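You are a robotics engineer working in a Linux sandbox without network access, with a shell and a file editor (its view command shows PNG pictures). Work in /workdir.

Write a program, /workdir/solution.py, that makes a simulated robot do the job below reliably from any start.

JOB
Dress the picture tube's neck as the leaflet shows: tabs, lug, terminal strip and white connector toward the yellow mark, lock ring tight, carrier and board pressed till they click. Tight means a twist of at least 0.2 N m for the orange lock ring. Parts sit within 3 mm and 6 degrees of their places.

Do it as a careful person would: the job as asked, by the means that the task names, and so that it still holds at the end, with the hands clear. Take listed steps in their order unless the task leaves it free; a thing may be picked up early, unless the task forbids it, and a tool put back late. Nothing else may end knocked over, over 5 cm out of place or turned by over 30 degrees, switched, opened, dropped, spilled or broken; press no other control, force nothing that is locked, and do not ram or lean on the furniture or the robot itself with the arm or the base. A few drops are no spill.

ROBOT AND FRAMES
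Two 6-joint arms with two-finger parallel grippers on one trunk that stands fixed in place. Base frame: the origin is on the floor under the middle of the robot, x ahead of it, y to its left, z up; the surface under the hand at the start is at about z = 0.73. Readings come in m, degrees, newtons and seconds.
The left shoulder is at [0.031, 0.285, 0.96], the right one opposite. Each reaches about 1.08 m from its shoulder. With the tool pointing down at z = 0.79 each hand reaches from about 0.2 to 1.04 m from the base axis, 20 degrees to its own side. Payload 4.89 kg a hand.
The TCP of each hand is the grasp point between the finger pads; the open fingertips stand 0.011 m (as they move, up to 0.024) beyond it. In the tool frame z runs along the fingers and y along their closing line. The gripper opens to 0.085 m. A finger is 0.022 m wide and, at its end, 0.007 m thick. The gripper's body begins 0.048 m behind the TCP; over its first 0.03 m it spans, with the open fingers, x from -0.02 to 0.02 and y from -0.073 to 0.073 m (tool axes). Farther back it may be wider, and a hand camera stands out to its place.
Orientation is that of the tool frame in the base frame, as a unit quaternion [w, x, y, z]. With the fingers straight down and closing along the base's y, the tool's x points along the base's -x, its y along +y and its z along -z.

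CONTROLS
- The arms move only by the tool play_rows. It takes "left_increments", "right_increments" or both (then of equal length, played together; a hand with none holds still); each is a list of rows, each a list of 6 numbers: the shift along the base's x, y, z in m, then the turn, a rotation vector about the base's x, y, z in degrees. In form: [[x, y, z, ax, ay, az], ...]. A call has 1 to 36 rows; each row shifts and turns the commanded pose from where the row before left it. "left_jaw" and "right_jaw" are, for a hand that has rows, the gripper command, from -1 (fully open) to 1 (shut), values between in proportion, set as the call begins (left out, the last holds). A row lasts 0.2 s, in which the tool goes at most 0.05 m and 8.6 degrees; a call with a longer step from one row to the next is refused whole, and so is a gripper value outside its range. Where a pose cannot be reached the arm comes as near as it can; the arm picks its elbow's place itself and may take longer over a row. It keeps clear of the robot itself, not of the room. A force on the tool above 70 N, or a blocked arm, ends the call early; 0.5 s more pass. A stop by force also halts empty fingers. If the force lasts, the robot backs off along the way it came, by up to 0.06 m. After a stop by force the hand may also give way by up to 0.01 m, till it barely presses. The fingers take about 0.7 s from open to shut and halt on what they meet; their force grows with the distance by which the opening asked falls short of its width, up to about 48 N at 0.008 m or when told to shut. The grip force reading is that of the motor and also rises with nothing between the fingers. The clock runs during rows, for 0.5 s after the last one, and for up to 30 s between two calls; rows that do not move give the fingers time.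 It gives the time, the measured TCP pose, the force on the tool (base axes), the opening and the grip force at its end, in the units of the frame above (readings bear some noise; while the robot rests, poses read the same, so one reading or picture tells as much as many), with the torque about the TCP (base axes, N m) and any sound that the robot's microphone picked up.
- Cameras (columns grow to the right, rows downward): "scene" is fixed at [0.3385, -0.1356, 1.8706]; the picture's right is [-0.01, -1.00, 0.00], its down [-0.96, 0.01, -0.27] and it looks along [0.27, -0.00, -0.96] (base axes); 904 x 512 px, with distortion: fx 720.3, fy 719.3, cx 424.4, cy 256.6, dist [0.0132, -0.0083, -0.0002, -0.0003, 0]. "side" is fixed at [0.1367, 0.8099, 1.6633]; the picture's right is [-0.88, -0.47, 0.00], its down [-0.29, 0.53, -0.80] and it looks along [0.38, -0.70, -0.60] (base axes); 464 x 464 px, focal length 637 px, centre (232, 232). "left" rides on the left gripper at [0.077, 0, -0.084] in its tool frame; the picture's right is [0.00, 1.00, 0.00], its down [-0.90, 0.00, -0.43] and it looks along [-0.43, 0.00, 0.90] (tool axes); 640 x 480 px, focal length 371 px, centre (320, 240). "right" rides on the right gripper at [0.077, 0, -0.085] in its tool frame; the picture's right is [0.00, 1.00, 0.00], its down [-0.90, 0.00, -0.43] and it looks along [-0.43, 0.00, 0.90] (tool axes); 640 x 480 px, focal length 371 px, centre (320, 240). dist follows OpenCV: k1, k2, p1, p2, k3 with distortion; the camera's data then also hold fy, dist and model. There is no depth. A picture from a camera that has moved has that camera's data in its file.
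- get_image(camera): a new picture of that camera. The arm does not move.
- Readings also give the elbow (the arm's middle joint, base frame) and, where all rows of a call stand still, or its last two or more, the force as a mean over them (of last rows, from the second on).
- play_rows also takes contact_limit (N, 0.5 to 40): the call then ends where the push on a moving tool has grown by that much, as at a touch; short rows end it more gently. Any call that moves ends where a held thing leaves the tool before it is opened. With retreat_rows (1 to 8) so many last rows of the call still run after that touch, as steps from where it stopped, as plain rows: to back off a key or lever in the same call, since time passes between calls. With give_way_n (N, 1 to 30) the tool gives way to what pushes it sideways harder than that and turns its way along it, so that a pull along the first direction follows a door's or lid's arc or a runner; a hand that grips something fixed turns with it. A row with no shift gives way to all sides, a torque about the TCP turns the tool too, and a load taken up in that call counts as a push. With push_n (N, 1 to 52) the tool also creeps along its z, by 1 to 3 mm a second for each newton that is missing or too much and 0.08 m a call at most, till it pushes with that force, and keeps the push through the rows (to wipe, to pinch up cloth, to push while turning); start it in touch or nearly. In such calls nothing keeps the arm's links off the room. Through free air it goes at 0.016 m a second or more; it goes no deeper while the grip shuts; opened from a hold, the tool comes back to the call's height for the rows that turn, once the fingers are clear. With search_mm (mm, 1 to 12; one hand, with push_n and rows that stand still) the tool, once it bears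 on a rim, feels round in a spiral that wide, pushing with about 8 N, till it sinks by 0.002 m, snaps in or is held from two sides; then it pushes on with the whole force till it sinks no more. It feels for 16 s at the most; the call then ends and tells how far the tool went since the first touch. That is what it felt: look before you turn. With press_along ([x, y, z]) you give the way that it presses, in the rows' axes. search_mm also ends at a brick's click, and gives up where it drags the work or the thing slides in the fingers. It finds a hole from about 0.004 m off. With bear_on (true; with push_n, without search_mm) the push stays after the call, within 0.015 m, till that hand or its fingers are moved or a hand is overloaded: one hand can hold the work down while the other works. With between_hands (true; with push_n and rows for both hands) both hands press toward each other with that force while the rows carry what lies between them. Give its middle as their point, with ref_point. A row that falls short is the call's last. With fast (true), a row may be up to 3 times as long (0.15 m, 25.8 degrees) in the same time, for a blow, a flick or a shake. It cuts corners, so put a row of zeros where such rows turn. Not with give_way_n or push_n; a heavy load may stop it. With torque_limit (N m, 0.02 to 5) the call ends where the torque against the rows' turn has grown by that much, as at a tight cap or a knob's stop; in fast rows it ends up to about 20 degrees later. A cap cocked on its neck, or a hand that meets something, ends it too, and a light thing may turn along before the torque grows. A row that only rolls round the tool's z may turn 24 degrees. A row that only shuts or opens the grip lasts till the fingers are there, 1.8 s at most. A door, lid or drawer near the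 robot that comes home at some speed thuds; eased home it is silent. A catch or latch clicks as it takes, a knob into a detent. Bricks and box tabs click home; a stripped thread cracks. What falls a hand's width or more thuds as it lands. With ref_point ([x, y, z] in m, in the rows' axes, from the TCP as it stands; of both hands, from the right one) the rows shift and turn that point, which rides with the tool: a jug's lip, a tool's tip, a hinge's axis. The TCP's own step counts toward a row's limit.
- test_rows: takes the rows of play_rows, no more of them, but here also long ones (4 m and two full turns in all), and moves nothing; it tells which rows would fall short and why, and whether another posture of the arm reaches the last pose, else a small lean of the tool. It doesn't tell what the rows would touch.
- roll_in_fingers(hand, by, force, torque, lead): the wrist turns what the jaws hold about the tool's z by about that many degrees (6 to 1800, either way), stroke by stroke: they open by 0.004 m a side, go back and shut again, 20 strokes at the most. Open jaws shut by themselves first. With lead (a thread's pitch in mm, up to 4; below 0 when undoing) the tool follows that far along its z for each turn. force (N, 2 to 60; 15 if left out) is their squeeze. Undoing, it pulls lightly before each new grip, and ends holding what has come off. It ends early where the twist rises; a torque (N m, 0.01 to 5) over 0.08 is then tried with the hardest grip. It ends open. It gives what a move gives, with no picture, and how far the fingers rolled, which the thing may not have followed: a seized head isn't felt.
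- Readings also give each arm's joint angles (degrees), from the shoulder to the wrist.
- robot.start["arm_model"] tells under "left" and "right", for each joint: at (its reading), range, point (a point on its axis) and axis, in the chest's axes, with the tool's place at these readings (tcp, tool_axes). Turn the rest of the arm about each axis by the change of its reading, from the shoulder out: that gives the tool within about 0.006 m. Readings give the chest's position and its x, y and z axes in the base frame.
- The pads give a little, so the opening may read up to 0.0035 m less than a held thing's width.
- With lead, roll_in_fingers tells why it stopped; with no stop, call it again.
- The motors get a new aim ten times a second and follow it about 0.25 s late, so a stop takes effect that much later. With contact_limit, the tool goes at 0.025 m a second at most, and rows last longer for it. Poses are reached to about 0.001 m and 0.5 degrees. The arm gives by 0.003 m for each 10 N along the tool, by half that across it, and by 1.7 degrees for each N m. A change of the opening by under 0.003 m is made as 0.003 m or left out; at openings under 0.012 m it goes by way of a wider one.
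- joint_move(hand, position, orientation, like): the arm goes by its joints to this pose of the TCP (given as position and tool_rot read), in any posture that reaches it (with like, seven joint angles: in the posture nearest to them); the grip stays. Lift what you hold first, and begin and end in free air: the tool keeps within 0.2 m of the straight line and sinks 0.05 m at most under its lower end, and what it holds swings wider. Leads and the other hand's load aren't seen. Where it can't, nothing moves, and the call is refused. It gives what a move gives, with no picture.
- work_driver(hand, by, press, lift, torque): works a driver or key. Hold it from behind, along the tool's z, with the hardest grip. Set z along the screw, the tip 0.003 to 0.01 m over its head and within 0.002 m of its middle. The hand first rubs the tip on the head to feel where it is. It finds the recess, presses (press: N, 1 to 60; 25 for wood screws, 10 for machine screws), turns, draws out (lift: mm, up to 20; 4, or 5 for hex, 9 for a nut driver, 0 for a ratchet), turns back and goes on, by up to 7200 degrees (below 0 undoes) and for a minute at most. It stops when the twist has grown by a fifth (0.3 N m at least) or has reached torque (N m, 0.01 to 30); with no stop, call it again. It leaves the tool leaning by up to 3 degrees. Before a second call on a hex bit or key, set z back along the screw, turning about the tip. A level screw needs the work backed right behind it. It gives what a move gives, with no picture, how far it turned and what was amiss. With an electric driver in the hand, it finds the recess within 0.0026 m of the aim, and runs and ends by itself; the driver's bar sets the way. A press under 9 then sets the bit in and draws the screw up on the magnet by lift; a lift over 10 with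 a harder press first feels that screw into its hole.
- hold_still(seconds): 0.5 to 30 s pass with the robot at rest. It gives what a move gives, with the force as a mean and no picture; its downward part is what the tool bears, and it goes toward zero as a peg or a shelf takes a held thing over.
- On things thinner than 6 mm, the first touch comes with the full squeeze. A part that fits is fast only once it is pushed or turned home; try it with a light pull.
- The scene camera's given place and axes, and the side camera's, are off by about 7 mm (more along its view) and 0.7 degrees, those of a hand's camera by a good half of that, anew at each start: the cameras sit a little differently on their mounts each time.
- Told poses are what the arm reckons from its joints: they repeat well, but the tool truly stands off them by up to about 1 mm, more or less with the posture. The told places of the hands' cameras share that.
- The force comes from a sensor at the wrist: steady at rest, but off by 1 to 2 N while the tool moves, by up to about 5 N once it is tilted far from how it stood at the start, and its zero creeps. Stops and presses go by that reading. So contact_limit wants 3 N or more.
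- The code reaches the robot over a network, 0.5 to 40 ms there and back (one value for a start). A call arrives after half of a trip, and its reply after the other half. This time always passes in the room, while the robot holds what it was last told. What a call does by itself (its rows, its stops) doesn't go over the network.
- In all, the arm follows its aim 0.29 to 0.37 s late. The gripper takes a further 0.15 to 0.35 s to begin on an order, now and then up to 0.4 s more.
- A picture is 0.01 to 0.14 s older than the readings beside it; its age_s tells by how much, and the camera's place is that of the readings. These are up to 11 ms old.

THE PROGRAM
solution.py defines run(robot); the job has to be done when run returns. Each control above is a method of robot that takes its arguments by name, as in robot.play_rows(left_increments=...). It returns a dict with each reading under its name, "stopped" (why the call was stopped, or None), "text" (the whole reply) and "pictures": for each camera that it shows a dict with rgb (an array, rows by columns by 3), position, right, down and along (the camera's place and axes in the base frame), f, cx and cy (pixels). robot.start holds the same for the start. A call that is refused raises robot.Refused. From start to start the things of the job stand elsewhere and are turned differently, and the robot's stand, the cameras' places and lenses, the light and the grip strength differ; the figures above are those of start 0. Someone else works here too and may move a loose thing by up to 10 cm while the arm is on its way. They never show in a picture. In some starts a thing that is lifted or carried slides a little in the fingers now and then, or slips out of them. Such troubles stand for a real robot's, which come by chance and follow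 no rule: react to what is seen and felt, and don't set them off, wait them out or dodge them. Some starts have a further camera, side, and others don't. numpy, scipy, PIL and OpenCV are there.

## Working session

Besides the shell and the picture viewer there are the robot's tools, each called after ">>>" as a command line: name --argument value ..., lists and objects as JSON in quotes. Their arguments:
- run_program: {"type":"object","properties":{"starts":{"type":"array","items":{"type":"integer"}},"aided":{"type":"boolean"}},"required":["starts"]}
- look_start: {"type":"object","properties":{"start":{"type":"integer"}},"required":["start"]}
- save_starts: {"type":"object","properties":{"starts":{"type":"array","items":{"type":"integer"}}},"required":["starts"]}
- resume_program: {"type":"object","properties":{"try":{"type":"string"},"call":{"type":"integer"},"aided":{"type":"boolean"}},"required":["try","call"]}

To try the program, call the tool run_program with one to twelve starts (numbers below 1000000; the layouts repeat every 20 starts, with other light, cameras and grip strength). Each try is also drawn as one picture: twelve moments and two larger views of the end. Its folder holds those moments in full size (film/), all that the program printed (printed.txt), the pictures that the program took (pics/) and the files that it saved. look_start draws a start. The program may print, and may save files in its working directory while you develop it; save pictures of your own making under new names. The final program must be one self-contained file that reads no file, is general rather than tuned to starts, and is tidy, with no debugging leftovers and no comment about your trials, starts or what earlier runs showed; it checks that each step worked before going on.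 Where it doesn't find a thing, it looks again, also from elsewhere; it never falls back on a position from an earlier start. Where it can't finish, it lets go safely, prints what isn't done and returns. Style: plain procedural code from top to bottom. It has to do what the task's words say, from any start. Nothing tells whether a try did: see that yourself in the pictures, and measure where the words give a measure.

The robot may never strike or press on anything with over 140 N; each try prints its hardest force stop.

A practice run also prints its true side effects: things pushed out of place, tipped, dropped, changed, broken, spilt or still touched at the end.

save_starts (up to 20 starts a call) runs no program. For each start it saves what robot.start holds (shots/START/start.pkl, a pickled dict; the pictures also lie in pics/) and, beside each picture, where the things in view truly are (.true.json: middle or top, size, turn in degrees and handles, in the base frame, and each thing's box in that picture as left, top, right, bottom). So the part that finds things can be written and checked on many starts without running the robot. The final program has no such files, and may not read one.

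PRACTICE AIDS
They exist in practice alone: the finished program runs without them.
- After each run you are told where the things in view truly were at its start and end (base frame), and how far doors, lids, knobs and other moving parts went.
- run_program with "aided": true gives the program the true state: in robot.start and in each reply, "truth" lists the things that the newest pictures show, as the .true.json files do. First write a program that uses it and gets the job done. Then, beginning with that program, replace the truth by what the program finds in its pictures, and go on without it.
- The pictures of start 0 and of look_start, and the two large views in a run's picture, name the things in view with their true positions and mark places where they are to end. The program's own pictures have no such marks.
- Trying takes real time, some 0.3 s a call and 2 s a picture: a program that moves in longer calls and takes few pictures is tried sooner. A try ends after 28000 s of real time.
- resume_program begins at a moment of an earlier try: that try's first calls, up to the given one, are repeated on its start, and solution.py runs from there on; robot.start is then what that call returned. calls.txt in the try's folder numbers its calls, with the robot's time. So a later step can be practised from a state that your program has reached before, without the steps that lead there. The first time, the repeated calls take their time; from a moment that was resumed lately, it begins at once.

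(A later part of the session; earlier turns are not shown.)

```bash
cd /workdir; cat src/f_scene.py src/g_plan.py
```

```text
# ---------------------------------------------------------------- finding things

CELL = 2 * MM
PLAN = np.stack(np.meshgrid(np.arange(0.3, 1.1, CELL), np.arange(-0.8, 0.5, CELL), indexing='ij'), -1)
SLANT = frame(turn=(0, 61, 0))      # of the leaflet's face


def from_above(picture, image, height):
    """An image of the picture's size, laid onto the floor plan at a height."""
    pixels = project(picture, np.dstack([PLAN, np.full(PLAN.shape[:2], height)]))
    return cv2.remap(image.astype(np.float32), pixels.astype(np.float32), None, cv2.INTER_LINEAR)


def off_leaflet(job, picture):
    """A mask of the pixels that show neither the fingers nor the leaflet with its drawings."""
    face = apply(job['leaflet'] @ SLANT, np.c_[outline(SHAPES['leaflet'][0], 0.004, 0.01)[0], np.zeros(96)])
    face = face[apply(np.linalg.inv(picture['camera']), face)[:, 2] > 0.02]
    mask = picture['free'].astype(np.float32)
    if len(face):
        cv2.fillConvexPoly(mask, cv2.convexHull(project(picture, face).astype(np.int32)), 0)
    return mask


def showing(pictures, point):
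    result = []
    for picture in pictures:
        across, down = project(picture, point)
        height, width = picture['free'].shape
        if 15 < across < width - 15 and 15 < down < height - 15 and picture['free'][int(down), int(across)]:
            result.append(picture)
    return result


def find_tube(pictures):
    """The tube's frame on the table, from the yellow mark and the stand that it lies on; None if unseen."""
    shape, best = SHAPES['stand'], (0.2, None)
    for picture in pictures:
        yellow = from_above(picture, likeness(picture, 'yellow'), TABLE + 0.012) > 0.4
        count, labels = cv2.connectedComponents(yellow.astype(np.uint8))
        for blob in (PLAN[labels == label] for label in range(1, count)):
            if 180 < len(blob) * (CELL / MM) ** 2 < 600:
                for yaw in range(-180, 180, 5):
                    pose = upright((*blob.mean(0), TABLE), yaw) @ frame((-0.067, 0, 0))
                    score = match(shape, pose, STILL[None], sight(shape, pose, [picture]), 6 * MM)[0]
                    if score > best[0]:
                        best = score, pose, picture
    if best[0] < 0.45:
        return None
    return refine(shape, best[1], [best[2]], [2 * MM, 2 * MM, 0, 0, 0, 2])[0]


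def find_bench(pictures):
    """The lowest and the highest corner (x, y) of the green bench top."""
    mat = np.max([from_above(picture, likeness(picture, 'mat'), TABLE) for picture in pictures], 0)
    mat = cv2.morphologyEx((cv2.blur(mat, (3, 3)) > 0.5).astype(np.uint8), cv2.MORPH_OPEN, np.ones((5, 5)))
    _, labels, stats, _ = cv2.connectedComponentsWithStats(mat)
    large = 1 + np.flatnonzero(stats[1:, cv2.CC_STAT_AREA] > 0.1 * stats[1:, cv2.CC_STAT_AREA].max())
    return np.percentile(PLAN[np.isin(labels, large)], [0.3, 99.7], axis=0)


def on_bench(job, places, margin=0.0):
    return np.all((places > job['bench'][0] + margin) & (places < job['bench'][1] - margin), -1)


def find_leaflet(job, pictures):
    """The frame at the middle of the leaflet's lower edge, x toward its reader."""
    shape = SHAPES['leaflet']
    pose = upright((*job['bench'].mean(0), TABLE), yaw_of(job['tube']))
    for step, count, turn in ((0.016, 16, 8), (0.006, 4, 3), (0.002, 4, 1)):
        offsets = step * np.arange(-count, count + 1)
        changes = np.array([(x, y, 0, 0, 0, 0) for x in offsets for y in offsets])
        trials = [pose @ upright((0, 0, 0), turn * k) for k in range(-2, 3)]
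        scores = np.array([match(shape, trial @ SLANT, changes, sight(shape, trial @ SLANT, pictures), step) for trial in trials])
        which, where = np.unravel_index(scores.argmax(), scores.shape)
        pose = shifted(trials[which], changes[where, :3])
    return pose


def find_woodwork(job, pictures):
    """Points on the tops of the peg boards and of the somewhat higher rails."""
    masks = [off_leaflet(job, picture) for picture in pictures]
    votes = sum(from_above(picture, (likeness(picture, 'wood') - 0.35) * mask, TABLE + 0.01)
                for picture, mask in zip(pictures, masks))
    wood = (votes > 0) & on_bench(job, PLAN)
    wood = cv2.morphologyEx(wood.astype(np.uint8), cv2.MORPH_OPEN, np.ones((3, 3)))
    broad = cv2.dilate(cv2.erode(wood, np.ones((11, 11))), np.ones((17, 17)))
    return np.c_[PLAN[wood > 0], TABLE + np.where(broad[wood > 0], 0.008, 0.012)]


def hints(job, name, picture):
    """Places where a picture shows a patch with the colour and outline of a part's main solid."""
    solid = SHAPES[name][0]
    level = TABLE + 0.011 + solid['high']
    patch = from_above(picture, likeness(picture, solid['colour']) * off_leaflet(job, picture), level)
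    span = np.arange(-1, 1.001, 1 / round(np.linalg.norm(solid['half']) / CELL + 4))
    cells = np.stack(np.meshgrid(span, span, [0], indexing='ij'), -1)[:, :, 0] * CELL * (len(span) // 2)
    yaws = np.arange(0, 180, 12 if solid['keyed'] else 180)
    responses = []
    for yaw in yaws:
        body = inside(solid, apply(upright((0, 0, 0), -yaw), cells)).astype(np.float32)
        around = cv2.dilate(body, np.ones((9, 9))) - cv2.dilate(body, np.ones((3, 3)))
        responses.append(cv2.filter2D(patch, -1, body / body.sum() - around / around.sum()))
    response = np.max(responses, 0) * on_bench(job, PLAN, -0.08)
    peaks = np.argwhere((response == cv2.dilate(response, np.ones((21, 21)))) & (response > 0.12))
    for row, column in sorted(peaks, key=lambda peak: -response[tuple(peak)])[:4]:
        pixel = project(picture, np.r_[PLAN[row, column], level])
        yaw = yaws[np.argmax([each[row, column] for each in responses])]
        yield response[row, column], [upright(on_level(picture, pixel, TABLE + rest + solid['high']) - solid['high'] * UP, yaw)
                                      for rest in ((0.006,) if name == 'coil' else (0.022, 0.008, 0.0))]


def fit_part(name, pose, pictures, depth):
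    """Fits a part whose turn is unknown. Returns its pose and score."""
    shape = SHAPES[name]
    body = [solid for solid in shape if solid is shape[0] or not solid['keyed']]
    tilt = 3 if name == 'coil' else 0
    pose = refine(body, pose, pictures, [2.5 * MM, 2.5 * MM, depth, tilt, tilt, 4], reach=3.5 * MM)[0]
    if name != 'coil':
        pose = best_turn(shape, pose, pictures, range(0, 360, 90 if name == 'board' else 12))
    pose = refine(shape, pose, pictures, [0.3 * MM, 0.3 * MM, depth / 5, 0, 0, 1.5], reach=0.5 * MM)[0]
    return pose, belief(shape, pose, pictures)


def find_parts(job, name, pictures):
    """The poses and scores of what looks like a loose part of that name, best first."""
    wanted = sum(part['name'] == name for part in job['parts'][job['done']:])
    found = []
    for _, poses in sorted((hint for picture in pictures for hint in hints(job, name, picture)), key=lambda hint: -hint[0]):
        if len(found) > 5 or sum(score > 1.4 * FOUND for _, score in distinct(found)) >= wanted:
            break
        if any(np.linalg.norm((pose - other)[:2, 3]) < 0.012 for pose in poses for other, _ in found):
            continue
        results = []
        for pose in poses:
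            views = showing(pictures, apply(pose, SHAPES[name][0]['high'] * UP))
            views = sorted(views, key=lambda view: np.linalg.norm(view['camera'][:3, 3] - pose[:3, 3]))[:3]
            if views:
                results.append(fit_part(name, pose, views, 1.5 * MM if len(views) > 1 else 0))
        found += distinct(results)[:1]
    return distinct(found)


def distinct(found):
    """The best of the fits at each place, best first."""
    found = sorted(found, key=lambda result: -result[1])
    return [(pose, score) for index, (pose, score) in enumerate(found)
            if all(np.linalg.norm((pose - other)[:2, 3]) > 0.025 for other, _ in found[:index])]


# ---------------------------------------------------------------- keeping clear of things

def surface(shape, pose):
    """Points on the sides and tops of a shape's solids."""
    points = []
    for solid in shape:
        ticks = [np.linspace(-half, half, 2 + int(half / 0.002)) * 0.99 for half in solid['half']]
        top = solid['middle'] + np.stack(np.meshgrid(*ticks), -1).reshape(-1, 2)
        top, rim = top[inside(solid, top)], outline(solid, 0, 0.004)[0]
        points.append(np.c_[top, np.full(len(top), solid['high'])])
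        points += [np.c_[rim, np.full(len(rim), z)] for z in np.arange(solid['high'], solid['low'] - MM, -0.004)]
    return apply(pose, np.concatenate(points))


def loose(job):
    return [part for part in job['parts'][job['done']:] if part['pose'] is not None]


def map_obstacles(job, wanted=None):
    """Notes what stands in the way, each with the margin to keep, leaving out the wanted part."""
    tent = np.r_[np.linspace((0, 0), (-0.147, 0.266), 60), np.linspace((-0.147, 0.266), (-0.193, 0), 30)]
    leaflet = apply(job['leaflet'], [(x, y, z) for x, z in tent for y in np.linspace(-0.21, 0.21, 85)])
    tall = [surface(BARE_TUBE + DRESSING * (job['done'] > 1), job['tube'])]
    tall += [surface(PEG, upright((*place, TABLE), 0)) for place in job['pegs']
             if wanted is None or np.linalg.norm(place - wanted['pose'][:2, 3]) > 0.008]
    tall += [surface(SHAPES[part['name']], part['pose']) for part in loose(job) if part is not wanted]
    job['obstacles'] = [(cKDTree(leaflet), 4 * MM), (cKDTree(np.concatenate(tall)), MM), (cKDTree(job['woodwork']), 0)]


def clearance(job, poses, balls):
    """The least room, up to 2 cm, between the hand at these poses and the things and walls around."""
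    middles = np.concatenate([apply(pose, balls[:, :3]) for pose in poses])
    radii = np.tile(balls[:, 3], len(poses))
    gaps = [np.min(tree.query(middles, distance_upper_bound=0.09)[0] - radii) - margin for tree, margin in job['obstacles']]
    gaps.append(job['bench'][1, 0] - np.max(middles[:, 0] + radii))
    gaps.append(min(apply(pose, -WRIST * UP)[1] for pose in poses) - job['bench'][0, 1] - FOREARM)
    return min(0.02, *gaps)


def reachable(job, poses):
    rows = [row.tolist() for row in rows_along([tcp(job), tool(poses[0][:3, 3]), *poses])]
    return 'fall short' not in job['robot'].test_rows(**{job['hand'] + '_increments': rows})['text']


def raised(pose, height):
    return shifted(pose, max(height - pose[2, 3], 0) * UP)


def travel(job, goal, opening=None, load=None):
    """Goes up, across and down, no higher than it takes to stay clear. Tells whether it arrived."""
    start = tcp(job)
    balls = hand_balls(max(reading(job, 'gripper_width'), opening or 0))
    if load is not None:
        points = surface(SHAPES[load['name']], load['hold'])[::5]
        balls = np.r_[balls, np.c_[points, np.full(len(points), 0.008)]]
    lowest = TABLE + 0.07 + np.max(balls[:, 2] + balls[:, 3])
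    for height in np.arange(lowest, 1.1, 0.02):
        if clearance(job, path(raised(start, height), raised(goal, height), 0.012), balls) > 0.007:
            break
    if height > start[2, 3] and move(job, raised(start, height), 0.025):
        return False
    if move(job, raised(goal, height), opening=opening):
        return False
    return height <= goal[2, 3] or not move(job, goal, 0.025)


def vantage(job, point, yaws, opening):
    """The lowest clear pose of the hand over a point, at one of the yaws; None if there is none."""
    place = np.array([point[0], max(point[1], job['bench'][0, 1] + FOREARM + 0.009), point[2]])
    for rise in np.arange(0, 0.26, 0.02):
        for back in (0, 0.03, 0.06):
            for yaw in yaws:
                pose = tool(place + [-back, 0, rise], yaw)
                if (YAWS[0] <= yaw <= YAWS[1] and clearance(job, column(pose), hand_balls(opening)) > 0.008
                        and reachable(job, [pose])):
                    return pose
    return None


def column(pose):
    return [shifted(pose, rise * UP) for rise in (0, 0.012, 0.03, 0.05, 0.075, 0.1, 0.13)]


# ---------------------------------------------------------------- choosing a grip

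def coil_grips(part):
    """Pinches of the coil's rod, all round it and leaning a little, as deep as the table allows."""
    points, normals = outline(SHAPES['coil'][0], 0.005, 0.008)
    tips = np.array([(x, y, overhang(0.01)) for x in (-0.011, 0.011) for y in (-0.018, 0.018)])
    for point, normal, side, tilt, roll in [(*place, side, tilt, roll) for place in zip(points, normals) for side in (-90, 90)
                                            for tilt in (0, -12, 12, -24, 24) for roll in (0, -7, 7)]:
        grip = tool((*point, 0.005), np.degrees(np.arctan2(normal[1], normal[0])) + side, tilt, roll)
        grip = grip @ frame((0, 0, 0.006 - overhang(0.01)))
        lift = max(TABLE + 0.7 * MM - apply(part['pose'] @ grip, tips)[:, 2].min(), 0)
        if lift < 2.5 * MM + 0.008 * np.sin(np.radians(abs(tilt))):
            on_corner = 2 * abs(normal[0] * normal[1])
            yield abs(tilt) / 24 + abs(roll) / 20 + lift / (3 * MM) + on_corner, shifted(grip, lift * UP), 0.022


def grips(part, leaning):
    """Ways to take a part: (cost, tool pose in the part's frame, opening on the approach)."""
    if part['name'] == 'coil':
        return list(coil_grips(part))
    width, *depths = GRIPS[part['name']]
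    turns = range(-45, 46, 15) if is_keyed(part) else range(-180, 180, 15)
    if part['name'] == 'board':
        turns = (0, -90, 90, 180)
    elif leaning and is_keyed(part):
        turns = [*turns, *range(135, 226, 15)]
    options = []
    for tilt in (0, -10, 10, -20, 20) if leaning else (0,):
        for tips in depths:
            if part['pose'][2, 3] + tips > TABLE + 0.5 * MM or tips == depths[-1]:
                height = max(tips, depths[0] + 0.011 * np.sin(np.radians(abs(tilt))))
                options += [(abs(turn) / 90 * is_keyed(part) + (spare < 0.016) + abs(tilt) / 10 + 2 * (tips > depths[0]),
                             tool(height * UP, 180 + turn, tilt) @ frame((0, 0, -overhang(width))), width + spare)
                            for turn in turns for spare in (0.016, 0.008)]
    return options


def is_keyed(part):
    return any(solid['keyed'] for solid in SHAPES[part['name']])


def seats(job, part, grip):
    """The poses in which the part may end on the tube."""
    seat = job['tube'] @ frame(part['seat'] * UP)
    if part['name'] == 'coil':
        return [seat, seat @ upright((0, 0, 0), 180)]
    return [seat if is_keyed(part) else seat @ upright((0, 0, 0), 180 - tool_yaw(grip))]


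def plan_grip(job, part, to_seat=True):
    """The best grip that the working hand can make where the part lies and, if asked, at its seat."""
    options = []
    for cost, grip, opening in grips(part, not to_seat):
        for seat in seats(job, part, grip) if to_seat else [part['pose']]:
            poses = [part['pose'] @ grip, seat @ grip]
            yaws = np.array([tool_yaw(pose) for pose in poses])
            if np.all((yaws > YAWS[0]) & (yaws < YAWS[1])):
                options.append((cost + np.abs(yaws).sum() / 300 + 5 * poses[0][0, 3], grip, opening, seat))
    options.sort(key=lambda option: option[0])
    best = None
    for cost, grip, opening, seat in options:
        if best is not None and cost >= best['cost']:
            break
        pose, balls = part['pose'] @ grip, hand_balls(opening)
        poses = column(pose) + column(shifted(seat @ grip, 0.018 * UP)) * (part['name'] == 'coil')
        room = clearance(job, poses[::7], balls)
        room = clearance(job, poses, balls) if room > 0 else room
        cost += max(0.005 - room, 0) / MM
        if room > 0 and (best is None or cost < best['cost']) and reachable(job, [shifted(pose, 0.13 * UP), pose]):
            best = dict(cost=cost, grip=grip, opening=opening, seat=seat)
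    return best
```

```bash
cd /workdir; sed -n 1,330p src/h_steps.py
```

```text
# ---------------------------------------------------------------- looking round

def park(job):
    """Moves the working hand well away from the bench's things."""
    front, right = job['bench'][0]
    rest = (front - 0.1, job['bench'][1, 1] + 0.25) if job['hand'] == 'left' else (front, right + FOREARM + 0.03)
    move(job, raised(tcp(job), 1.0))
    move(job, tool((*rest, 1.12)), opening=WIDE)


def use_hand(job, hand):
    if job['hand'] != hand:
        park(job)
        job['hand'] = hand


def tour(job, centre, stations):
    """A shot from each station, given by its offset from a centre, its height and the hand's angles."""
    shots = []
    move(job, raised(tcp(job), stations[0][2]))
    for x, y, height, *angles in stations:
        move(job, tool((centre[0] + x, centre[1] + y, height), *angles), opening=WIDE)
        shots.append(shoot(job))
    return shots


def overview(job, again=False):
    """Six shots that together show the whole bench; when looking again, from other sides."""
    right, middle, left = FOREARM + 0.028, np.ptp(job['bench'][:, 1]) / 2 + 0.05, np.ptp(job['bench'][:, 1]) - 0.13
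    if again:
        return tour(job, job['bench'][0], [(0.1, right + 0.03, 1.02, 90), (0.28, right + 0.03, 1.06, 90), (0.18, middle, 1.04, 90),
                                           (0.24, left, 1.06, -90), (0.08, left, 1.02, -90), (0.14, middle, 1.04, -90)])
    return tour(job, job['bench'][0], [(0.1, right, 1.04, 0, -5), (0.22, right, 1.06), (0.22, middle, 1.06),
                                       (0.18, left, 1.04), (0.09, left, 1.04, 0, -5), (0.08, middle, 1.04, 0, -5)])


def survey(job):
    """Calibrates the right camera and finds the bench, the tube, the leaflet and the parts. Tells whether it could."""
    first = []
    for hand in ('right', 'left'):
        job['hand'] = hand
        first.append(look(job))
    job['bench'] = find_bench(first)
    use_hand(job, 'right')
    for again in (False, True):
        shots = overview(job, again)
        tube = find_tube([develop(job, shot) for shot in shots] + first)
        if tube is None:
            continue
        shots += tour(job, tube[:2, 3], [(0, 0, 0.98, 0, 25), (0, 0, 0.98, 0, -15, 20), (0, 0, 0.98, 0, 0, -20),
                                         (0, 0, 0.96, 120), (0, 0, 0.96, 0), (0, 0, 0.96, -120)])
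        if not calibrate(job, shots):
            continue
        pictures = [develop(job, shot) for shot in shots]
        tube = refine(SHAPES['stand'], tube, pictures[5:], [3 * MM, 3 * MM, MM, 0, 0, 2], reach=8 * MM)[0]
        job['tube'] = refine(SHAPES['neck'], tube, pictures[9:], [0.5 * MM, 0.5 * MM, 0.5 * MM, 0, 0, 0], reach=MM)[0]
        job['bench'] = find_bench(pictures[:6])
        job['leaflet'] = find_leaflet(job, pictures[:6])
        job['woodwork'] = find_woodwork(job, pictures[:6])
        find_loose(job, pictures[:6])
        job['pegs'] = [part['pose'][:2, 3] for part in loose(job) if part['pose'][2, 3] > TABLE + 0.017]
        print('tube', job['tube'][:3, 3].round(4), ((job['tube'] - tube)[:3, 3] / MM).round(1), round(yaw_of(job['tube']), 1), 'leaflet', job['leaflet'][:2, 3].round(3), job['bench'].round(3).ravel(), round(belief(SHAPES['stand'], tube, pictures[5:]), 2), round(belief(SHAPES['neck'], job['tube'], pictures[9:]), 2))  #D
        return True
    return False


def vacant(job, pose):
    """Whether a place is taken neither by a known loose part nor by the neck."""
    places = [part['pose'] for part in loose(job) if part['name'] != 'coil'] + [job['tube']]
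    return all(np.linalg.norm(pose[:2, 3] - place[:2, 3]) > 0.025 for place in places)


def find_loose(job, pictures):
    """Notes where the parts that are not yet on the tube lie, as far as the pictures show them."""
    waiting = job['parts'][job['done']:]
    for part in waiting:
        part['pose'] = None
    seen = [(score, name, pose) for name in sorted({part['name'] for part in waiting})
            for pose, score in find_parts(job, name, pictures)]
    for score, name, pose in sorted(seen, key=lambda each: -each[0]):
        missing = [part for part in waiting if part['name'] == name and part['pose'] is None]
        if missing and score > FOUND and vacant(job, pose):
            missing[0]['pose'] = pose
            missing[0]['score'] = score  #D
    print('  loose', [(part['name'], None if part['pose'] is None else round(part['score'], 2)) for part in waiting if part['pose'] is None or part['score'] < .4])  #D


def inspect(job, part, yaw=0.0):
    """Measures a part's pose from two sides at close range. Tells whether it still lies there."""
    shape = SHAPES[part['name']]
    point = part['pose'][:3, 3] + (0.15 if part['name'] == 'coil' else 0.05 + max(solid['high'] for solid in shape)) * UP
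    pictures = []
    for yaws in (sorted(yaw + np.array([-110, 110, -80, 80, -55, 55]), key=abs), yaw + np.array([0, -20, 20, -40, 40])):
        pose = vantage(job, point, yaws, WIDE)
        if pose is not None and travel(job, pose, WIDE):
            pictures.append(look(job))
    if not pictures:
        return False
    tilt = 1.5 * (part['name'] == 'coil')
    pose = refine(shape, part['pose'], pictures, [2 * MM, 2 * MM, 2 * MM * (len(pictures) > 1), tilt, tilt, 2], reach=4 * MM)[0]
    if part['name'] != 'coil':
        pose = best_turn(shape, pose, pictures, range(0, 360, 90 if part['name'] == 'board' else 12))
    part['pose'] = refine(shape, pose, pictures, [0.2 * MM, 0.2 * MM, 0, 0, 0, 1], reach=0.5 * MM)[0]
    print('  inspect', part['name'], job['hand'], err(part, part['pose']), [round(belief(shape, part['pose'], [p]), 2) for p in pictures], [(p['tool'][2, 3].round(3).item(), round(tool_yaw(p['tool']))) for p in pictures])  #D
    return belief(shape, part['pose'], pictures) > FOUND and belief(shape, part['pose'], pictures[-1:]) > FOUND / 2


def tube_views(job):
    return [develop(job, shot) for shot in tour(job, job['tube'][:2, 3], [(0, 0, 0.96, 70), (0, 0, 0.96, -70)])]


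def find_on_tube(job, part):
    """Looks whether a lost part has fallen over the neck, and notes its pose if so."""
    pictures = tube_views(job)
    heights = np.arange(part['seat'], 0.07 if part['name'] == 'coil' else NECK + 0.004, 0.006)
    pose, score = max((fit_part(part['name'], job['tube'] @ frame(height * UP), pictures, 2 * MM) for height in heights),
                      key=lambda result: result[1])
    print('  on tube', part['name'], round(score, 2), err(part, pose))  #D
    part['pose'] = pose if score > FOUND and pose[2, 3] > job['tube'][2, 3] + part['seat'] - 0.004 else None
    return part['pose'] is not None


def search(job, part):
    """Looks for a part over the whole bench, at doubtful spots from close by, and on the tube."""
    use_hand(job, 'right')
    for again in (False, True):
        pictures = [develop(job, shot) for shot in overview(job, again)]
        find_loose(job, pictures)
        if part['pose'] is not None or (not again and find_on_tube(job, part)):
            return True
        doubtful = [pose for pose, score in find_parts(job, part['name'], pictures) if score > FOUND / 2 and vacant(job, pose)]
        for pose in doubtful[:3]:
            part['pose'] = pose
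            map_obstacles(job, part)
            if inspect(job, part):
                return True
        part['pose'] = None
    return False


# ---------------------------------------------------------------- picking up

def holding(job, part):
    return abs(reading(job, 'gripper_width') - GRIPS[part['name']][0]) < 0.005


def underside(job, part):
    return (tcp(job) @ part['hold'])[2, 3]


def close_on(job, part, goal, opening):
    """Lowers the open hand onto a part, grips it and notes how it sits in the hand. Tells whether it holds it."""
    set_jaws(job, opening)
    align(job, goal)
    glide(job, (goal - tcp(job))[:3, 3] * UP, contact_limit=6)
    print('  take', part['name'], 'yaw', round(tool_yaw(goal)), 'lean', round(180 - lean_of(goal)), 'off', ((tcp(job) - goal)[:3, 3] / MM).round(1), job['reply']['stopped'] or '')  #D
    if tcp(job)[2, 3] - goal[2, 3] > 2.5 * MM:
        return False
    hold = np.linalg.inv(tcp(job)) @ part['pose']
    part['hold'] = hold if part['name'] == 'coil' else shifted(hold, (0, -hold[1, 3], 0))
    set_jaws(job, 0)
    return holding(job, part)


def withdraw(job, opening, rise=0.05):
    set_jaws(job, opening)
    glide(job, rise * UP, 0.02)


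def take(job, part, to_seat):
    """Measures a part on the bench, grips it and lifts it a little. Tells whether it holds it."""
    plan = plan_grip(job, part, to_seat)
    if not inspect(job, part, 0.0 if plan is None else tool_yaw(part['pose'] @ plan['grip'])):
        part['pose'] = None
        return False
    plan = plan_grip(job, part, to_seat)
    if plan is None:
        return False
    goal = part['pose'] @ plan['grip']
    above = shifted(goal, 0.03 * UP)
    print('  plan cost', round(plan['cost'] - 5 * goal[0, 3], 2), plan['opening'], plan['grip'][:3, 3].round(3))  #D
    if clearance(job, path(tcp(job), above, 0.01), hand_balls(WIDE)) > 0.004:
        move(job, above, 0.02, plan['opening'])
    else:
        travel(job, above, plan['opening'])
    part['goal'] = plan['seat']
    if close_on(job, part, goal, plan['opening']) and not glide(job, 0.025 * UP) and holding(job, part):
        return True
    withdraw(job, plan['opening'])
    part['pose'] = None
    return False


def take_on_neck(job, part):
    """Grips a part that is on the neck but not yet as it should be."""
    width, tips = GRIPS[part['name']][0], GRIPS[part['name']][-1]
    yaw = yaw_of(part['pose']) if is_keyed(part) else yaw_of(job['tube'])
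    part['pose'] = upright((*job['tube'][:2, 3], part['pose'][2, 3]), yaw)
    goal = tool(apply(part['pose'], (tips + overhang(width)) * UP), np.clip(wrap(yaw + 180), *YAWS))
    goal = raised(goal, job['tube'][2, 3] + NECK - PALM)
    part['goal'] = seats(job, part, np.linalg.inv(part['pose']) @ goal)[0]
    move(job, raised(tcp(job), 0.98))
    move(job, raised(goal, 0.98))
    if close_on(job, part, goal, width + 0.012):
        glide(job, 4 * MM * UP)
        return True
    let_go(job, part)
    part['pose'] = None
    return False


def free_place(job, part):
    """A pose on the bare bench near the tube at which the working hand can set its part down."""
    grip = np.linalg.inv(part['hold'])
    size = np.linalg.norm(surface(SHAPES[part['name']], np.eye(4))[:, :2], axis=1).max()
    places = PLAN[::5, ::5].reshape(-1, 2)
    places = places[on_bench(job, places, size)]
    room = np.min([tree.query(np.c_[places, np.full(len(places), TABLE + 0.01)])[0] for tree, _ in job['obstacles']], 0)
    ideal = job['tube'][:2, 3] + [-0.12, 0.1]
    for place in sorted(places[room > size + 0.004], key=lambda place: np.linalg.norm(place - ideal))[:40]:
        for turn in (0, -30, 30, -60, 60, -90, 90):
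            pose = upright((*place, TABLE), yaw_of(job['tube']) + turn)
            goal = pose @ grip
            if (YAWS[0] < tool_yaw(goal) < YAWS[1] and clearance(job, column(goal), hand_balls(0.064)) > 0.003
                    and reachable(job, [goal])):
                return pose
    return part['pose']


def set_down(job, part):
    """Lowers the held part onto a free place and lets go of it."""
    pose = free_place(job, part)
    part['pose'] = None
    if travel(job, shifted(pose, 0.015 * UP) @ np.linalg.inv(part['hold']), load=part) and holding(job, part):
        glide(job, -0.018 * UP, 0.003, contact_limit=4)
        part['pose'] = pose
    withdraw(job, GRIPS[part['name']][0] + 0.012)


def on_neck(job, pose):
    return np.linalg.norm(pose[:2, 3] - job['tube'][:2, 3]) < 0.012


def fetch(job, part):
    """Takes a part into the right hand. One that this hand can't take straight to its seat is only brought
    to a better place, by the left hand if need be. Tells whether the right hand holds the part."""
    map_obstacles(job, part)
    if on_neck(job, part['pose']) and part['name'] != 'coil':
        return take_on_neck(job, part)
    if plan_grip(job, part, True) is not None:
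        return take(job, part, True)
    if plan_grip(job, part, False) is None and part['pose'][1, 3] > job['tube'][1, 3]:
        use_hand(job, 'left')
        if 'left' not in job['cameras']:
            calibrate(job, tour(job, job['tube'][:2, 3], [
                (-0.06, 0.3, 1.04, 0, -5), (-0.03, 0.2, 1.0, 100), (0, 0.22, 1.0, 0, 25), (-0.07, 0.12, 1.02, 0, -10, -20),
                (-0.04, 0.26, 1.0, 0, 0, 15), (-0.03, 0.2, 1.0, -100), (0.04, 0.24, 1.0, 0)]))
    if take(job, part, False):
        set_down(job, part)
    use_hand(job, 'right')
    return False


# ---------------------------------------------------------------- the coil

def nudge(job, edge, outward, excess):
    """Pushes with the shut fingertips from the excess outside of a point up to that point."""
    for lean in (12, 20, 28):
        for side, half in ((180, 0.011), (90, 0.007), (-90, 0.007), (0, 0.011)):
            yaw = wrap(np.degrees(np.arctan2(outward[1], outward[0])) + side)
            end = turned(tool(edge + half * outward + overhang(0) * UP, yaw), lean * np.cross(UP, outward), edge)
            start = shifted(end, (excess + 0.005) * outward)
            if (YAWS[0] < yaw < YAWS[1] and clearance(job, column(start) + [shifted(end, 0.003 * UP)], hand_balls(0)) > 0
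                    and reachable(job, [start])):
                travel(job, shifted(start, 0.02 * UP), 0)
                align(job, start)
                glide(job, (start - tcp(job))[:3, 3] * UP, contact_limit=4)
                glide(job, (end - start)[:3, 3], 0.002, contact_limit=6)
                glide(job, 0.006 * outward)
                return


def centre_coil(job, part):
    """Measures how the coil lies on the funnel and nudges it to the middle. Tells whether it lies right."""
    shape = SHAPES['coil']
    points, normals = (np.c_[each, np.zeros(len(each))] for each in outline(shape[0], 0, 0.006))
    for _ in range(7):
        pictures = tube_views(job)
        pose = refine(shape, part['pose'], pictures, [3 * MM, 3 * MM, MM, 2, 2, 3], neck_in(job, part['pose']), 4 * MM)[0]
        seat = min(seats(job, part, None), key=lambda each: abs(wrap(yaw_of(each) - yaw_of(pose))))
        print('  coil lies', ((pose - seat)[:3, 3] / MM).round(1), round(wrap(yaw_of(pose) - yaw_of(seat)), 1), round(lean_of(pose), 1), 'belief', round(belief(shape, pose, pictures, neck_in(job, pose)), 2), err(part, pose))  #D
        if belief(shape, pose, pictures, neck_in(job, pose)) < FOUND * 0.7:
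            part['pose'] = None
            return False
        part['pose'] = pose
        if (np.linalg.norm((pose - seat)[:2, 3]) < 1.5 * MM and abs(wrap(yaw_of(pose) - yaw_of(seat))) < 2.5
                and lean_of(pose) < 3):
            return True
        outward = normals @ seat[:3, :3].T
        excess = np.sum((apply(pose, points) - apply(seat, points)) * outward, 1) * (np.abs(normals).max(1) > 0.99)
        worst = np.flatnonzero(excess > excess.max() - 0.7 * MM)
        worst = worst[outward[worst] @ outward[excess.argmax()] > 0.9]
        nudge(job, apply(seat, points[worst].mean(0) + 0.004 * UP), outward[worst].mean(0), excess.max())
    return False


def lay_coil(job, part):
    """Brings the held coil over the neck and lays it on the funnel's shoulder. Tells whether it lies right."""
    seat = part['goal']
    above = raised(seat, job['tube'][2, 3] + NECK + 0.03) @ np.linalg.inv(part['hold'])
    if not travel(job, above, load=part) or not holding(job, part):
        return False
    align(job, above)
    glide(job, (seat[2, 3] - underside(job, part)) * UP, 0.005, contact_limit=3.5)
    print('  coil down', round(underside(job, part) - seat[2, 3], 4), reading(job, 'force'))  #D
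    if underside(job, part) - seat[2, 3] > 0.045 or not holding(job, part):
        return False
    glide(job, 0.004 * UP)
    withdraw(job, reading(job, 'gripper_width') + 0.007, 0.17)
    part['pose'], part['hold'] = seat, None
    return centre_coil(job, part)


# ---------------------------------------------------------------- the parts on the neck

def neck_in(job, pose):
    """The neck as a solid in a part's frame: it hides the far side of a part that sits on it."""
    return [ring('glass', 11.5, np.inf, -50, (job['tube'][2, 3] + NECK - 0.012 - pose[2, 3]) / MM)]
```

```bash
cd /workdir; sed -n 330,600p src/h_steps.py; cat dev/devtools.py; cat dev/x.py; cat tmp/anom.py
```

```text
def measure_turn(job, part, pose):
    """A part's pose at the neck with its turn measured in a new picture, and the belief that the part is there."""
    shape, pictures, others = SHAPES[part['name']], [look(job)], neck_in(job, pose)
    body = [solid for solid in shape if solid is shape[0] or not solid['keyed']]
    seen = refine(body, pose, pictures, [0, 0, MM, 0, 0, 1], others, MM)[0]
    seen = best_turn(shape, seen, pictures, range(-36, 37, 12), others)
    seen = refine(shape, seen, pictures, [0.3 * MM, 0.3 * MM, 0.3 * MM, 0, 0, 1], others, 0.5 * MM)[0]
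    turn = wrap(yaw_of(seen) - yaw_of(pose)) * is_keyed(part)
    print('  turn', part['name'], round(turn, 1), 'seen', ((seen - pose)[:3, 3] / MM).round(1), 'belief', round(belief(shape, seen, pictures, others), 2), 'err', err(part, pose @ upright((0, 0, 0), turn)))  #D
    return pose @ upright((0, 0, 0), turn), belief(shape, seen, pictures, others)


def correct_turn(job, part):
    """Turns the held part about its own axis till it points the way of its seat. The flat fingers keep the board true."""
    for _ in range(3 * (is_keyed(part) and part['name'] != 'board')):
        pose, score = measure_turn(job, part, tcp(job) @ part['hold'])
        if score < FOUND / 2:
            return
        part['hold'] = np.linalg.inv(tcp(job)) @ pose
        turn = wrap(yaw_of(part['goal']) - yaw_of(pose))
        if abs(turn) < 1.2:
            return
        play(job, rows_along([turned(tcp(job), share * turn * UP, pose[:3, 3]) for share in np.linspace(0, 1, 2 + int(abs(turn) / 6))]) + [STILL])


def thread_on(job, part, bottom):
    """Lowers the held part over the neck till its underside is at a height. Where it catches on a rim, it
    backs off and tries a little to the side."""
    aim = part['goal'] @ np.linalg.inv(part['hold'])
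    offsets = [radius * MM * np.array([np.cos(angle), np.sin(angle), 0]) for radius in (0.9, 1.8)
               for angle in np.radians([0, 180, 90, 270, 45, 225, 135, 315])]
    for offset in [np.zeros(3)] * 2 + offsets:
        align(job, shifted(aim, offset))
        glide(job, (bottom - underside(job, part)) * UP, 0.003, contact_limit=3.5)
        if not holding(job, part):
            return False
        if underside(job, part) - bottom < 2 * MM:
            return True
        print('  SNAG', part['name'], round(underside(job, part) - part['goal'][2, 3], 4), (offset / MM).round(1), ((tcp(job) - aim)[:2, 3] / MM).round(1), reading(job, 'force'), reading(job, 'ft_torque'), DEV['n'])  #D
        glide(job, 3 * MM * UP)
    return False


def put_on(job, part):
    """Carries the held part to the neck and lowers it to its seat. Tells whether it got there."""
    seat, top = part['goal'], job['tube'][2, 3] + NECK
    if on_neck(job, tcp(job) @ part['hold']):
        move(job, raised(seat, underside(job, part)) @ np.linalg.inv(part['hold']))
    elif travel(job, raised(seat, top + 0.02) @ np.linalg.inv(part['hold']), load=part) and holding(job, part):
        correct_turn(job, part)
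    else:
        return False
    # The palm has to stay over the neck, and the fingers that hold a spacer over the wider ring beneath it.
    lowest = max(top - PALM - (tcp(job)[2, 3] - underside(job, part)), seat[2, 3] + (0.003 if part['name'] == 'spacer' else -0.002))
    if not thread_on(job, part, max(seat[2, 3] + (0.008 if part['name'] == 'lock' else 0.005), lowest)):
        return False
    correct_turn(job, part)
    glide(job, (lowest - underside(job, part)) * UP, 0.002, contact_limit=3.5)
    print('  down', part['name'], round((underside(job, part) - seat[2, 3]) / MM, 1), reading(job, 'force'))  #D
    return holding(job, part)


def let_go(job, part):
    withdraw(job, GRIPS[part['name']][0] + 0.009, job['tube'][2, 3] + NECK + 0.05 - tcp(job)[2, 3])
    part['hold'] = None


def press(job, most):
    """Pushes down step by step till a click is heard or the force is reached, then eases off."""
    clicks, rest, pushed = job['clicks'], min(reading(job, 'force')[2], 0), 0
    while job['clicks'] == clicks and pushed < most * 0.8 * MM and reading(job, 'force')[2] - rest < most:
        if glide(job, -1.5 * MM * UP):
            return
        pushed += 1.5 * MM
    print('  press', job['clicks'] - clicks, reading(job, 'force'), round(pushed, 4), tcp(job)[2, 3])  #D
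    while reading(job, 'force')[2] > 4 and pushed > 0:
        ease = MM + 0.3 * MM * reading(job, 'force')[2]
        glide(job, ease * UP)
        pushed -= ease


def press_on_top(job, height, opening):
    """Presses with the fingertips, round the neck's axis, on what ends at about that height."""
    goal = tool(apply(job['tube'], (NECK + 0.02 + overhang(opening)) * UP), wrap(yaw_of(job['tube']) + 90, 180))
    move(job, goal, opening=opening)
    set_jaws(job, opening)
    align(job, goal)
    glide(job, (height - NECK - 0.023) * UP, 0.003, contact_limit=3.5)
    press(job, 58)
    move(job, goal, 0.02)


# ---------------------------------------------------------------- the tabs and the lock ring

def tab_turns(job):
    """How far the tab of each magnet ring on the neck stands counter-clockwise from the mark, in a new picture."""
    picture, turns = look(job), []
    angles = np.arange(-45, 45.1, 0.25)
    arc = np.c_[np.cos(np.radians(angles)), np.sin(np.radians(angles)), 0 * angles]
    for part in job['parts'][:job['done'] + 1]:
        if part['name'] in MAGNETS:
            ends = apply(job['tube'], [radius * arc + (part['seat'] + 0.0025) * UP for radius in np.linspace(0.0315, 0.033, 4)])
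            seen = cv2.remap(likeness(picture, part['name']), project(picture, ends).astype(np.float32), None, cv2.INTER_LINEAR).mean(0)
            near = np.abs(angles - angles[np.convolve(seen, np.ones(53), 'same').argmax()]) < 10
            turns.append(np.average(angles[near], weights=seen[near]) if seen[near].mean() > 0.1 else np.nan)
    print('  tabs', np.round(turns, 1), 'yaw', round(tool_yaw(tcp(job))), stack())  #D
    return np.array(turns)


def over_tabs(job, height):
    return tool(apply(job['tube'], (0.038, 0, height)), wrap(yaw_of(job['tube']) + 180))


def tabs_true(job, tolerance):
    """Whether the tabs point at the mark, as seen from the front by the empty hand."""
    move(job, over_tabs(job, NECK + 0.045), opening=WIDE)
    move(job, over_tabs(job, NECK - 0.01), 0.02)
    turns = tab_turns(job)
    move(job, over_tabs(job, NECK + 0.045))
    return np.all(np.abs(turns) < tolerance)


def comb_tabs(job):
    """Lines the tabs of the loose rings up toward the mark by closing the fingers on them from both sides."""
    goal = over_tabs(job, dict(STEPS)['red'] + overhang(0))
    move(job, over_tabs(job, NECK + 0.045), opening=0.03)
    set_jaws(job, 0.03)
    align(job, goal)
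    if not glide(job, (goal - tcp(job))[:3, 3] * UP, 0.005, contact_limit=4):
        align(job, goal)
        for opening in (0.024, 0.018, 0.013, 0.0085, 0.02):
            set_jaws(job, opening)
            print('  comb', reading(job, 'gripper_width'), reading(job, 'force'))  #D
    move(job, over_tabs(job, NECK + 0.045), 0.02)


def regrip_lock(job, part, yaw):
    """Takes a new hold on the lock ring, from above or from the last hold. Tells whether the fingers found it."""
    goal = tool(apply(job['tube'], (part['seat'] + 0.0045 + overhang(GRIPS['lock'][0])) * UP), yaw)
    set_jaws(job, GRIPS['lock'][0] + 0.012)
    move(job, raised(goal, tcp(job)[2, 3]))
    move(job, goal, 0.015)
    align(job, goal)
    set_jaws(job, 0)
    return holding(job, part)


def screw(job, part, angle, **limits):
    """One stroke of the lock ring along its thread, clockwise if the angle is negative. Tells why it stopped early."""
    if not regrip_lock(job, part, YAWS[1] if angle < 0 else YAWS[0]):
        return 'missed'
    glide(job, -0.6 * MM * UP)
    before = tool_yaw(tcp(job))
    stopped = twist(job, angle, 8, PITCH, **limits)
    part['screwed'] += before - tool_yaw(tcp(job))
    print('  stroke', round(part['screwed']), stopped is not None, reading(job, 'force'), DEV['n'])  #D
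    return stopped


def trim_tabs(job, aim):
    """Turns the whole stack by the gripped lock ring till the tabs stand at an angle. Turned this slowly, the
    carrier follows round the neck and the lock ring stays as tight as it is."""
    for _ in range(3):
        turns = tab_turns(job)
        miss = aim - np.nanmedian([*turns, turns[-1], aim])
        if abs(miss) < 1.2:
            return
        twist(job, miss, 0.7)


def tighten(job, part):
    """Runs the lock ring down its thread and tightens it. Only short, brisk strokes build up the twist, as
    the carrier yields to a slow one. Tells whether the ring is tight with the tabs toward the mark."""
    for _ in range(14):
        stopped = screw(job, part, YAWS[0] - YAWS[1], torque_limit=0.08)
        if stopped == 'missed' or part['screwed'] > 2500 or job['clicks'] < 1:
            break
        if not stopped:
            continue
        if part['screwed'] < 700:       # it binds before it can be down, so it sits askew
            screw(job, part, min(part['screwed'] + 60, YAWS[1] - YAWS[0]))
            continue
        regrip_lock(job, part, wrap(yaw_of(job['tube']) + 195))
        for _ in range(6):
            trim_tabs(job, 2.0)
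            if 'torque' in str(twist(job, -16, 16, torque_limit=TIGHT)):
                trim_tabs(job, 0.0)
                let_go(job, part)
                if tabs_true(job, 4.5):
                    return True
                screw(job, part, 120)
                let_go(job, part)
                comb_tabs(job)
                break
    let_go(job, part)
    return False


# ---------------------------------------------------------------- the job

def dress(job, part):
    """Seats the held part on the neck, makes it fast, lets go and checks it. Tells whether all is as it should be."""
    name = part['name']
    clicks = sum(other['name'] in ('carrier', 'board') for other in job['parts'][:job['done'] + 1])
    if not put_on(job, part):
        return False
    if name == 'lock':
        return tighten(job, part)
    if job['clicks'] < clicks and name in ('carrier', 'board'):
        press(job, 55 if name == 'carrier' else 20)
    let_go(job, part)
    if job['clicks'] < clicks and name == 'board':
        press_on_top(job, part['seat'] + 0.014, 0)
    move(job, tool(apply(job['tube'], (NECK + 0.04) * UP), wrap(yaw_of(job['tube']) + 180)), opening=WIDE)
    set_jaws(job, WIDE)
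    pose, score = measure_turn(job, part, part['goal'])
    part['pose'] = pose if score > FOUND / 2 else None
    if job['clicks'] < clicks or score < FOUND / 2 or abs(wrap(yaw_of(pose) - yaw_of(part['goal']))) > 3.5:
        return False
    if name in ('spacer', 'green', 'blue') and not tabs_true(job, 2.5):
        comb_tabs(job)
        tabs_true(job, 2.5)  #D
    return True


def mount(job, part):
    """Fetches a part and seats it. Whenever a step fails, it starts over from wherever the part is then."""
    for _ in range(8):
        if part['pose'] is None and not search(job, part):
            return False
        if not fetch(job, part):
            continue
        if (lay_coil if part['name'] == 'coil' else dress)(job, part):
            return True
        if part['screwed'] > 0:
            return False
        if part['hold'] is not None and holding(job, part):
            set_down(job, part)
        elif part['hold'] is not None:
            part['pose'] = None
    return False


def run(robot):
    job = dict(robot=robot, reply=robot.start, hand='right', cameras={}, clicks=0, done=0,
               parts=[dict(name=name, seat=seat, pose=None, hold=None, screwed=0.0) for name, seat in STEPS])
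    if survey(job):
        while job['done'] < len(STEPS) and mount(job, job['parts'][job['done']]):
            job['done'] += 1
    park(job)
    print('Not done:', [name for name, _ in STEPS[job['done']:]])

# ======== DEV ONLY
import pickle, traceback
DEV=dict(shots=[],tag='',truth=None)
OFF={'band':.0036,'red':.0066,'green':.0066,'blue':.0066}
HT=dict(coil=.01,yoke=.044,band=.008,carrier=.038,red=.005,green=.005,blue=.005,spacer=.005,lock=.01,board=.021)
def tpose(truth,name,near):
    key={'green':'green mag'}.get(name,name)
    c=[t for t in truth or [] if key in t['name']]
    if not c: return None
    t=min(c,key=lambda t:np.linalg.norm(np.array(t['centre'])-near)); DEV['tilt']=t['tilt']
    return upright(t['centre'],t['yaw']-90)@frame((-OFF.get(name,0),0,-HT[name]/2))
class Spy:
    def __init__(s,r): s.r=r; s.n=0
    def __getattr__(s,k):
        f=getattr(s.r,k)
        if k in('start','Refused'): return f
        def g(**a):
            r=f(**a); s.n+=1; DEV['n']=s.n
            if k=='get_image': DEV['truth']=r.get('truth')
            elif k!='test_rows':
                ex=[l[:100] for l in r['text'].split('\n') if not l.startswith(('left','right','chest','time_s')) and 'as much as was asked' not in l and 'so far' not in l and 'torque grew' not in l and 'snap' not in l]
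                if ex: print('   >>',s.n,ex)
            return r
        return g
_shoot=shoot
def shoot(job):
    s=_shoot(job); s['n']=len(DEV['shots'])
    DEV['shots'].append(dict(s,raw=cv2.imencode('.jpg',s['raw'],[cv2.IMWRITE_JPEG_QUALITY,98,cv2.IMWRITE_JPEG_SAMPLING_FACTOR,cv2.IMWRITE_JPEG_SAMPLING_FACTOR_444])[1],truth=DEV['truth'],hand=job['hand'],call=DEV['n'],tag=DEV['tag']+' '+'/'.join(f.name for f in traceback.extract_stack()[-4:-1] if f.name not in('look','main','run','g')))); DEV['job']=job
    return s
def dump():
    pickle.dump((DEV['shots'],{k:v for k,v in DEV['job'].items() if k in('cameras','tube','leaflet','bench','woodwork','pegs','parts','loose','done')}),open('pics.pkl','wb'))
    print(' '*1500+'.')
def err(part,pose):
    T=tpose(DEV['truth'],part['name'],pose[:3,3])
    if T is None: return '%s %.1f'%(pose[:3,3].round(4),yaw_of(pose))
    return 'E%s %.1f tilt %.0f/%s'%(((pose-T)[:3,3]*1000).round(1),wrap(yaw_of(pose)-yaw_of(T),180 if part['name']=='coil' else 360)*is_keyed(part),lean_of(pose),DEV['tilt'])
_run=run
def run(robot):
    import time; t=time.time()
    try: _run(Spy(robot))
    except Exception: print(traceback.format_exc())
    finally: print('real',round(time.time()-t),'cpu',round(time.process_time())); dump()
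RESUME=None; STOP=99
_mount=mount
def mount(job,part):
    pickle.dump({k:v for k,v in job.items() if k not in('robot','reply','obstacles')},open('job%d.pkl'%job['done'],'wb'))
    import time
    print('STEP',job['done'],part['name'],'call',DEV.get('n'),'t',round(job['reply']['time_s']),'cpu',round(time.process_time()))
    DEV['tag']=part['name']; DEV['job']=job
    if job['done']>=STOP: return False
    return _mount(job,part)
_survey=survey
def survey(job):
    if RESUME is None: return _survey(job)
    job.update(pickle.load(open('/workdir/runs/'+RESUME,'rb'))); DEV['job']=job; return True
def stack():
    T={k:t for t in DEV['truth'] or [] for k in('red','green mag','blue','carrier','lock') if k in t['name']}
    if len(T)<5 or T['lock']['centre'][2]<.85: return 'TRUE %s'%[int(T[k]['yaw']+90) for k in('red','green mag','blue') if k in T and T[k]['centre'][2]>.85]
    return 'TRUE %s carrier %d rel %d z %.3f'%([int(T[k]['yaw']+90) for k in('red','green mag','blue')],T['carrier']['yaw'],wrap(T['lock']['yaw']-T['carrier']['yaw']),T['lock']['centre'][2])
_tabs_true=tabs_true
def tabs_true(job,tol):
    r=_tabs_true(job,tol)
    key=('forced',job['done'])
    if job['done'] in (6,9) and key not in DEV and abs(job['tube'][0,3]-.63)<.01: DEV[key]=1; print('FORCED comb'); return False
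    return r
import sys,re,glob,numpy as np
for f in sorted(glob.glob('/workdir/runs/%s*/printed.txt'%sys.argv[1])):
    L=[l.rstrip() for l in open(f)]; print('==',f.split('/')[-2]); step=''; sn={}; out=[]; seen=set()
    for l in L:
        s=l.strip(); show=False
        if s.startswith('STEP'): step=s.split()[2]; seen=set()
        elif s.startswith('SNAG'): sn[step]=sn.get(step,0)+1
        elif s.startswith('inspect'):
            b=[float(x) for x in re.findall(r'\[([\d., ]+)\] \[\(',s)[0].split(',')]
            m=re.search(r'E\[([^\]]+)\] (\S+)',s); e=np.array(m[1].split(),float) if m else np.zeros(3)
            show=min(b)<.38 or len(b)<2 or np.abs(e[:2]).max()>1.2 or abs(e[2])>1.8 or ('i' in seen and step!='board'); seen.add('i')
        elif s.startswith('turn'):
            b=float(re.search(r'belief (\S+)',s)[1]); m=re.search(r'E\[([^\]]+)\] (\S+)',s)
            show=b<.3 or (m and abs(float(m[2]))>2.2) or abs(float(s.split()[2]))>15
        elif s.startswith('plan cost'): show=float(s.split()[2])>5
        elif s.startswith('take'): show=not s.endswith(']')
        elif s.startswith('down'): show=float(s.split()[2])>dict(yoke=5.5,band=6.5,spacer=4.5,lock=7,board=4,carrier=3.5).get(step,2.5)
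        elif s.startswith('press'): show=float(re.search(r'(\S+?) *\]',s)[1])>42
        elif s.startswith('coil down'): show=float(s.split()[2])>.012
        elif s.startswith('coil lies'): sn['coilviews']=sn.get('coilviews',0)+1; show=float(re.search(r'belief (\S+)',s)[1])<.33
        elif s.startswith('stroke'): sn['strokes']=sn.get('strokes',0)+1; sn['deg']=int(s.split()[1])
        elif s.startswith('tabs'): show='nan' in s or np.abs(np.array(re.search(r'\[([^\]]+)\]',s)[1].split(),float)).max()>5.5
        elif s.startswith('comb'): sn['comb']=round(sn.get('comb',0)+.2,1)
        elif s.startswith('tube'): show=min(map(float,s.split()[-2:]))<.4
        elif s in('loose []','.','','Not done: []','Done.') or s.startswith('real'): pass
        else: show=True
        if show: print('  ',step,'|',s[:int(sys.argv[2]) if len(sys.argv)>2 else 135])
    print('  ',sn)
```

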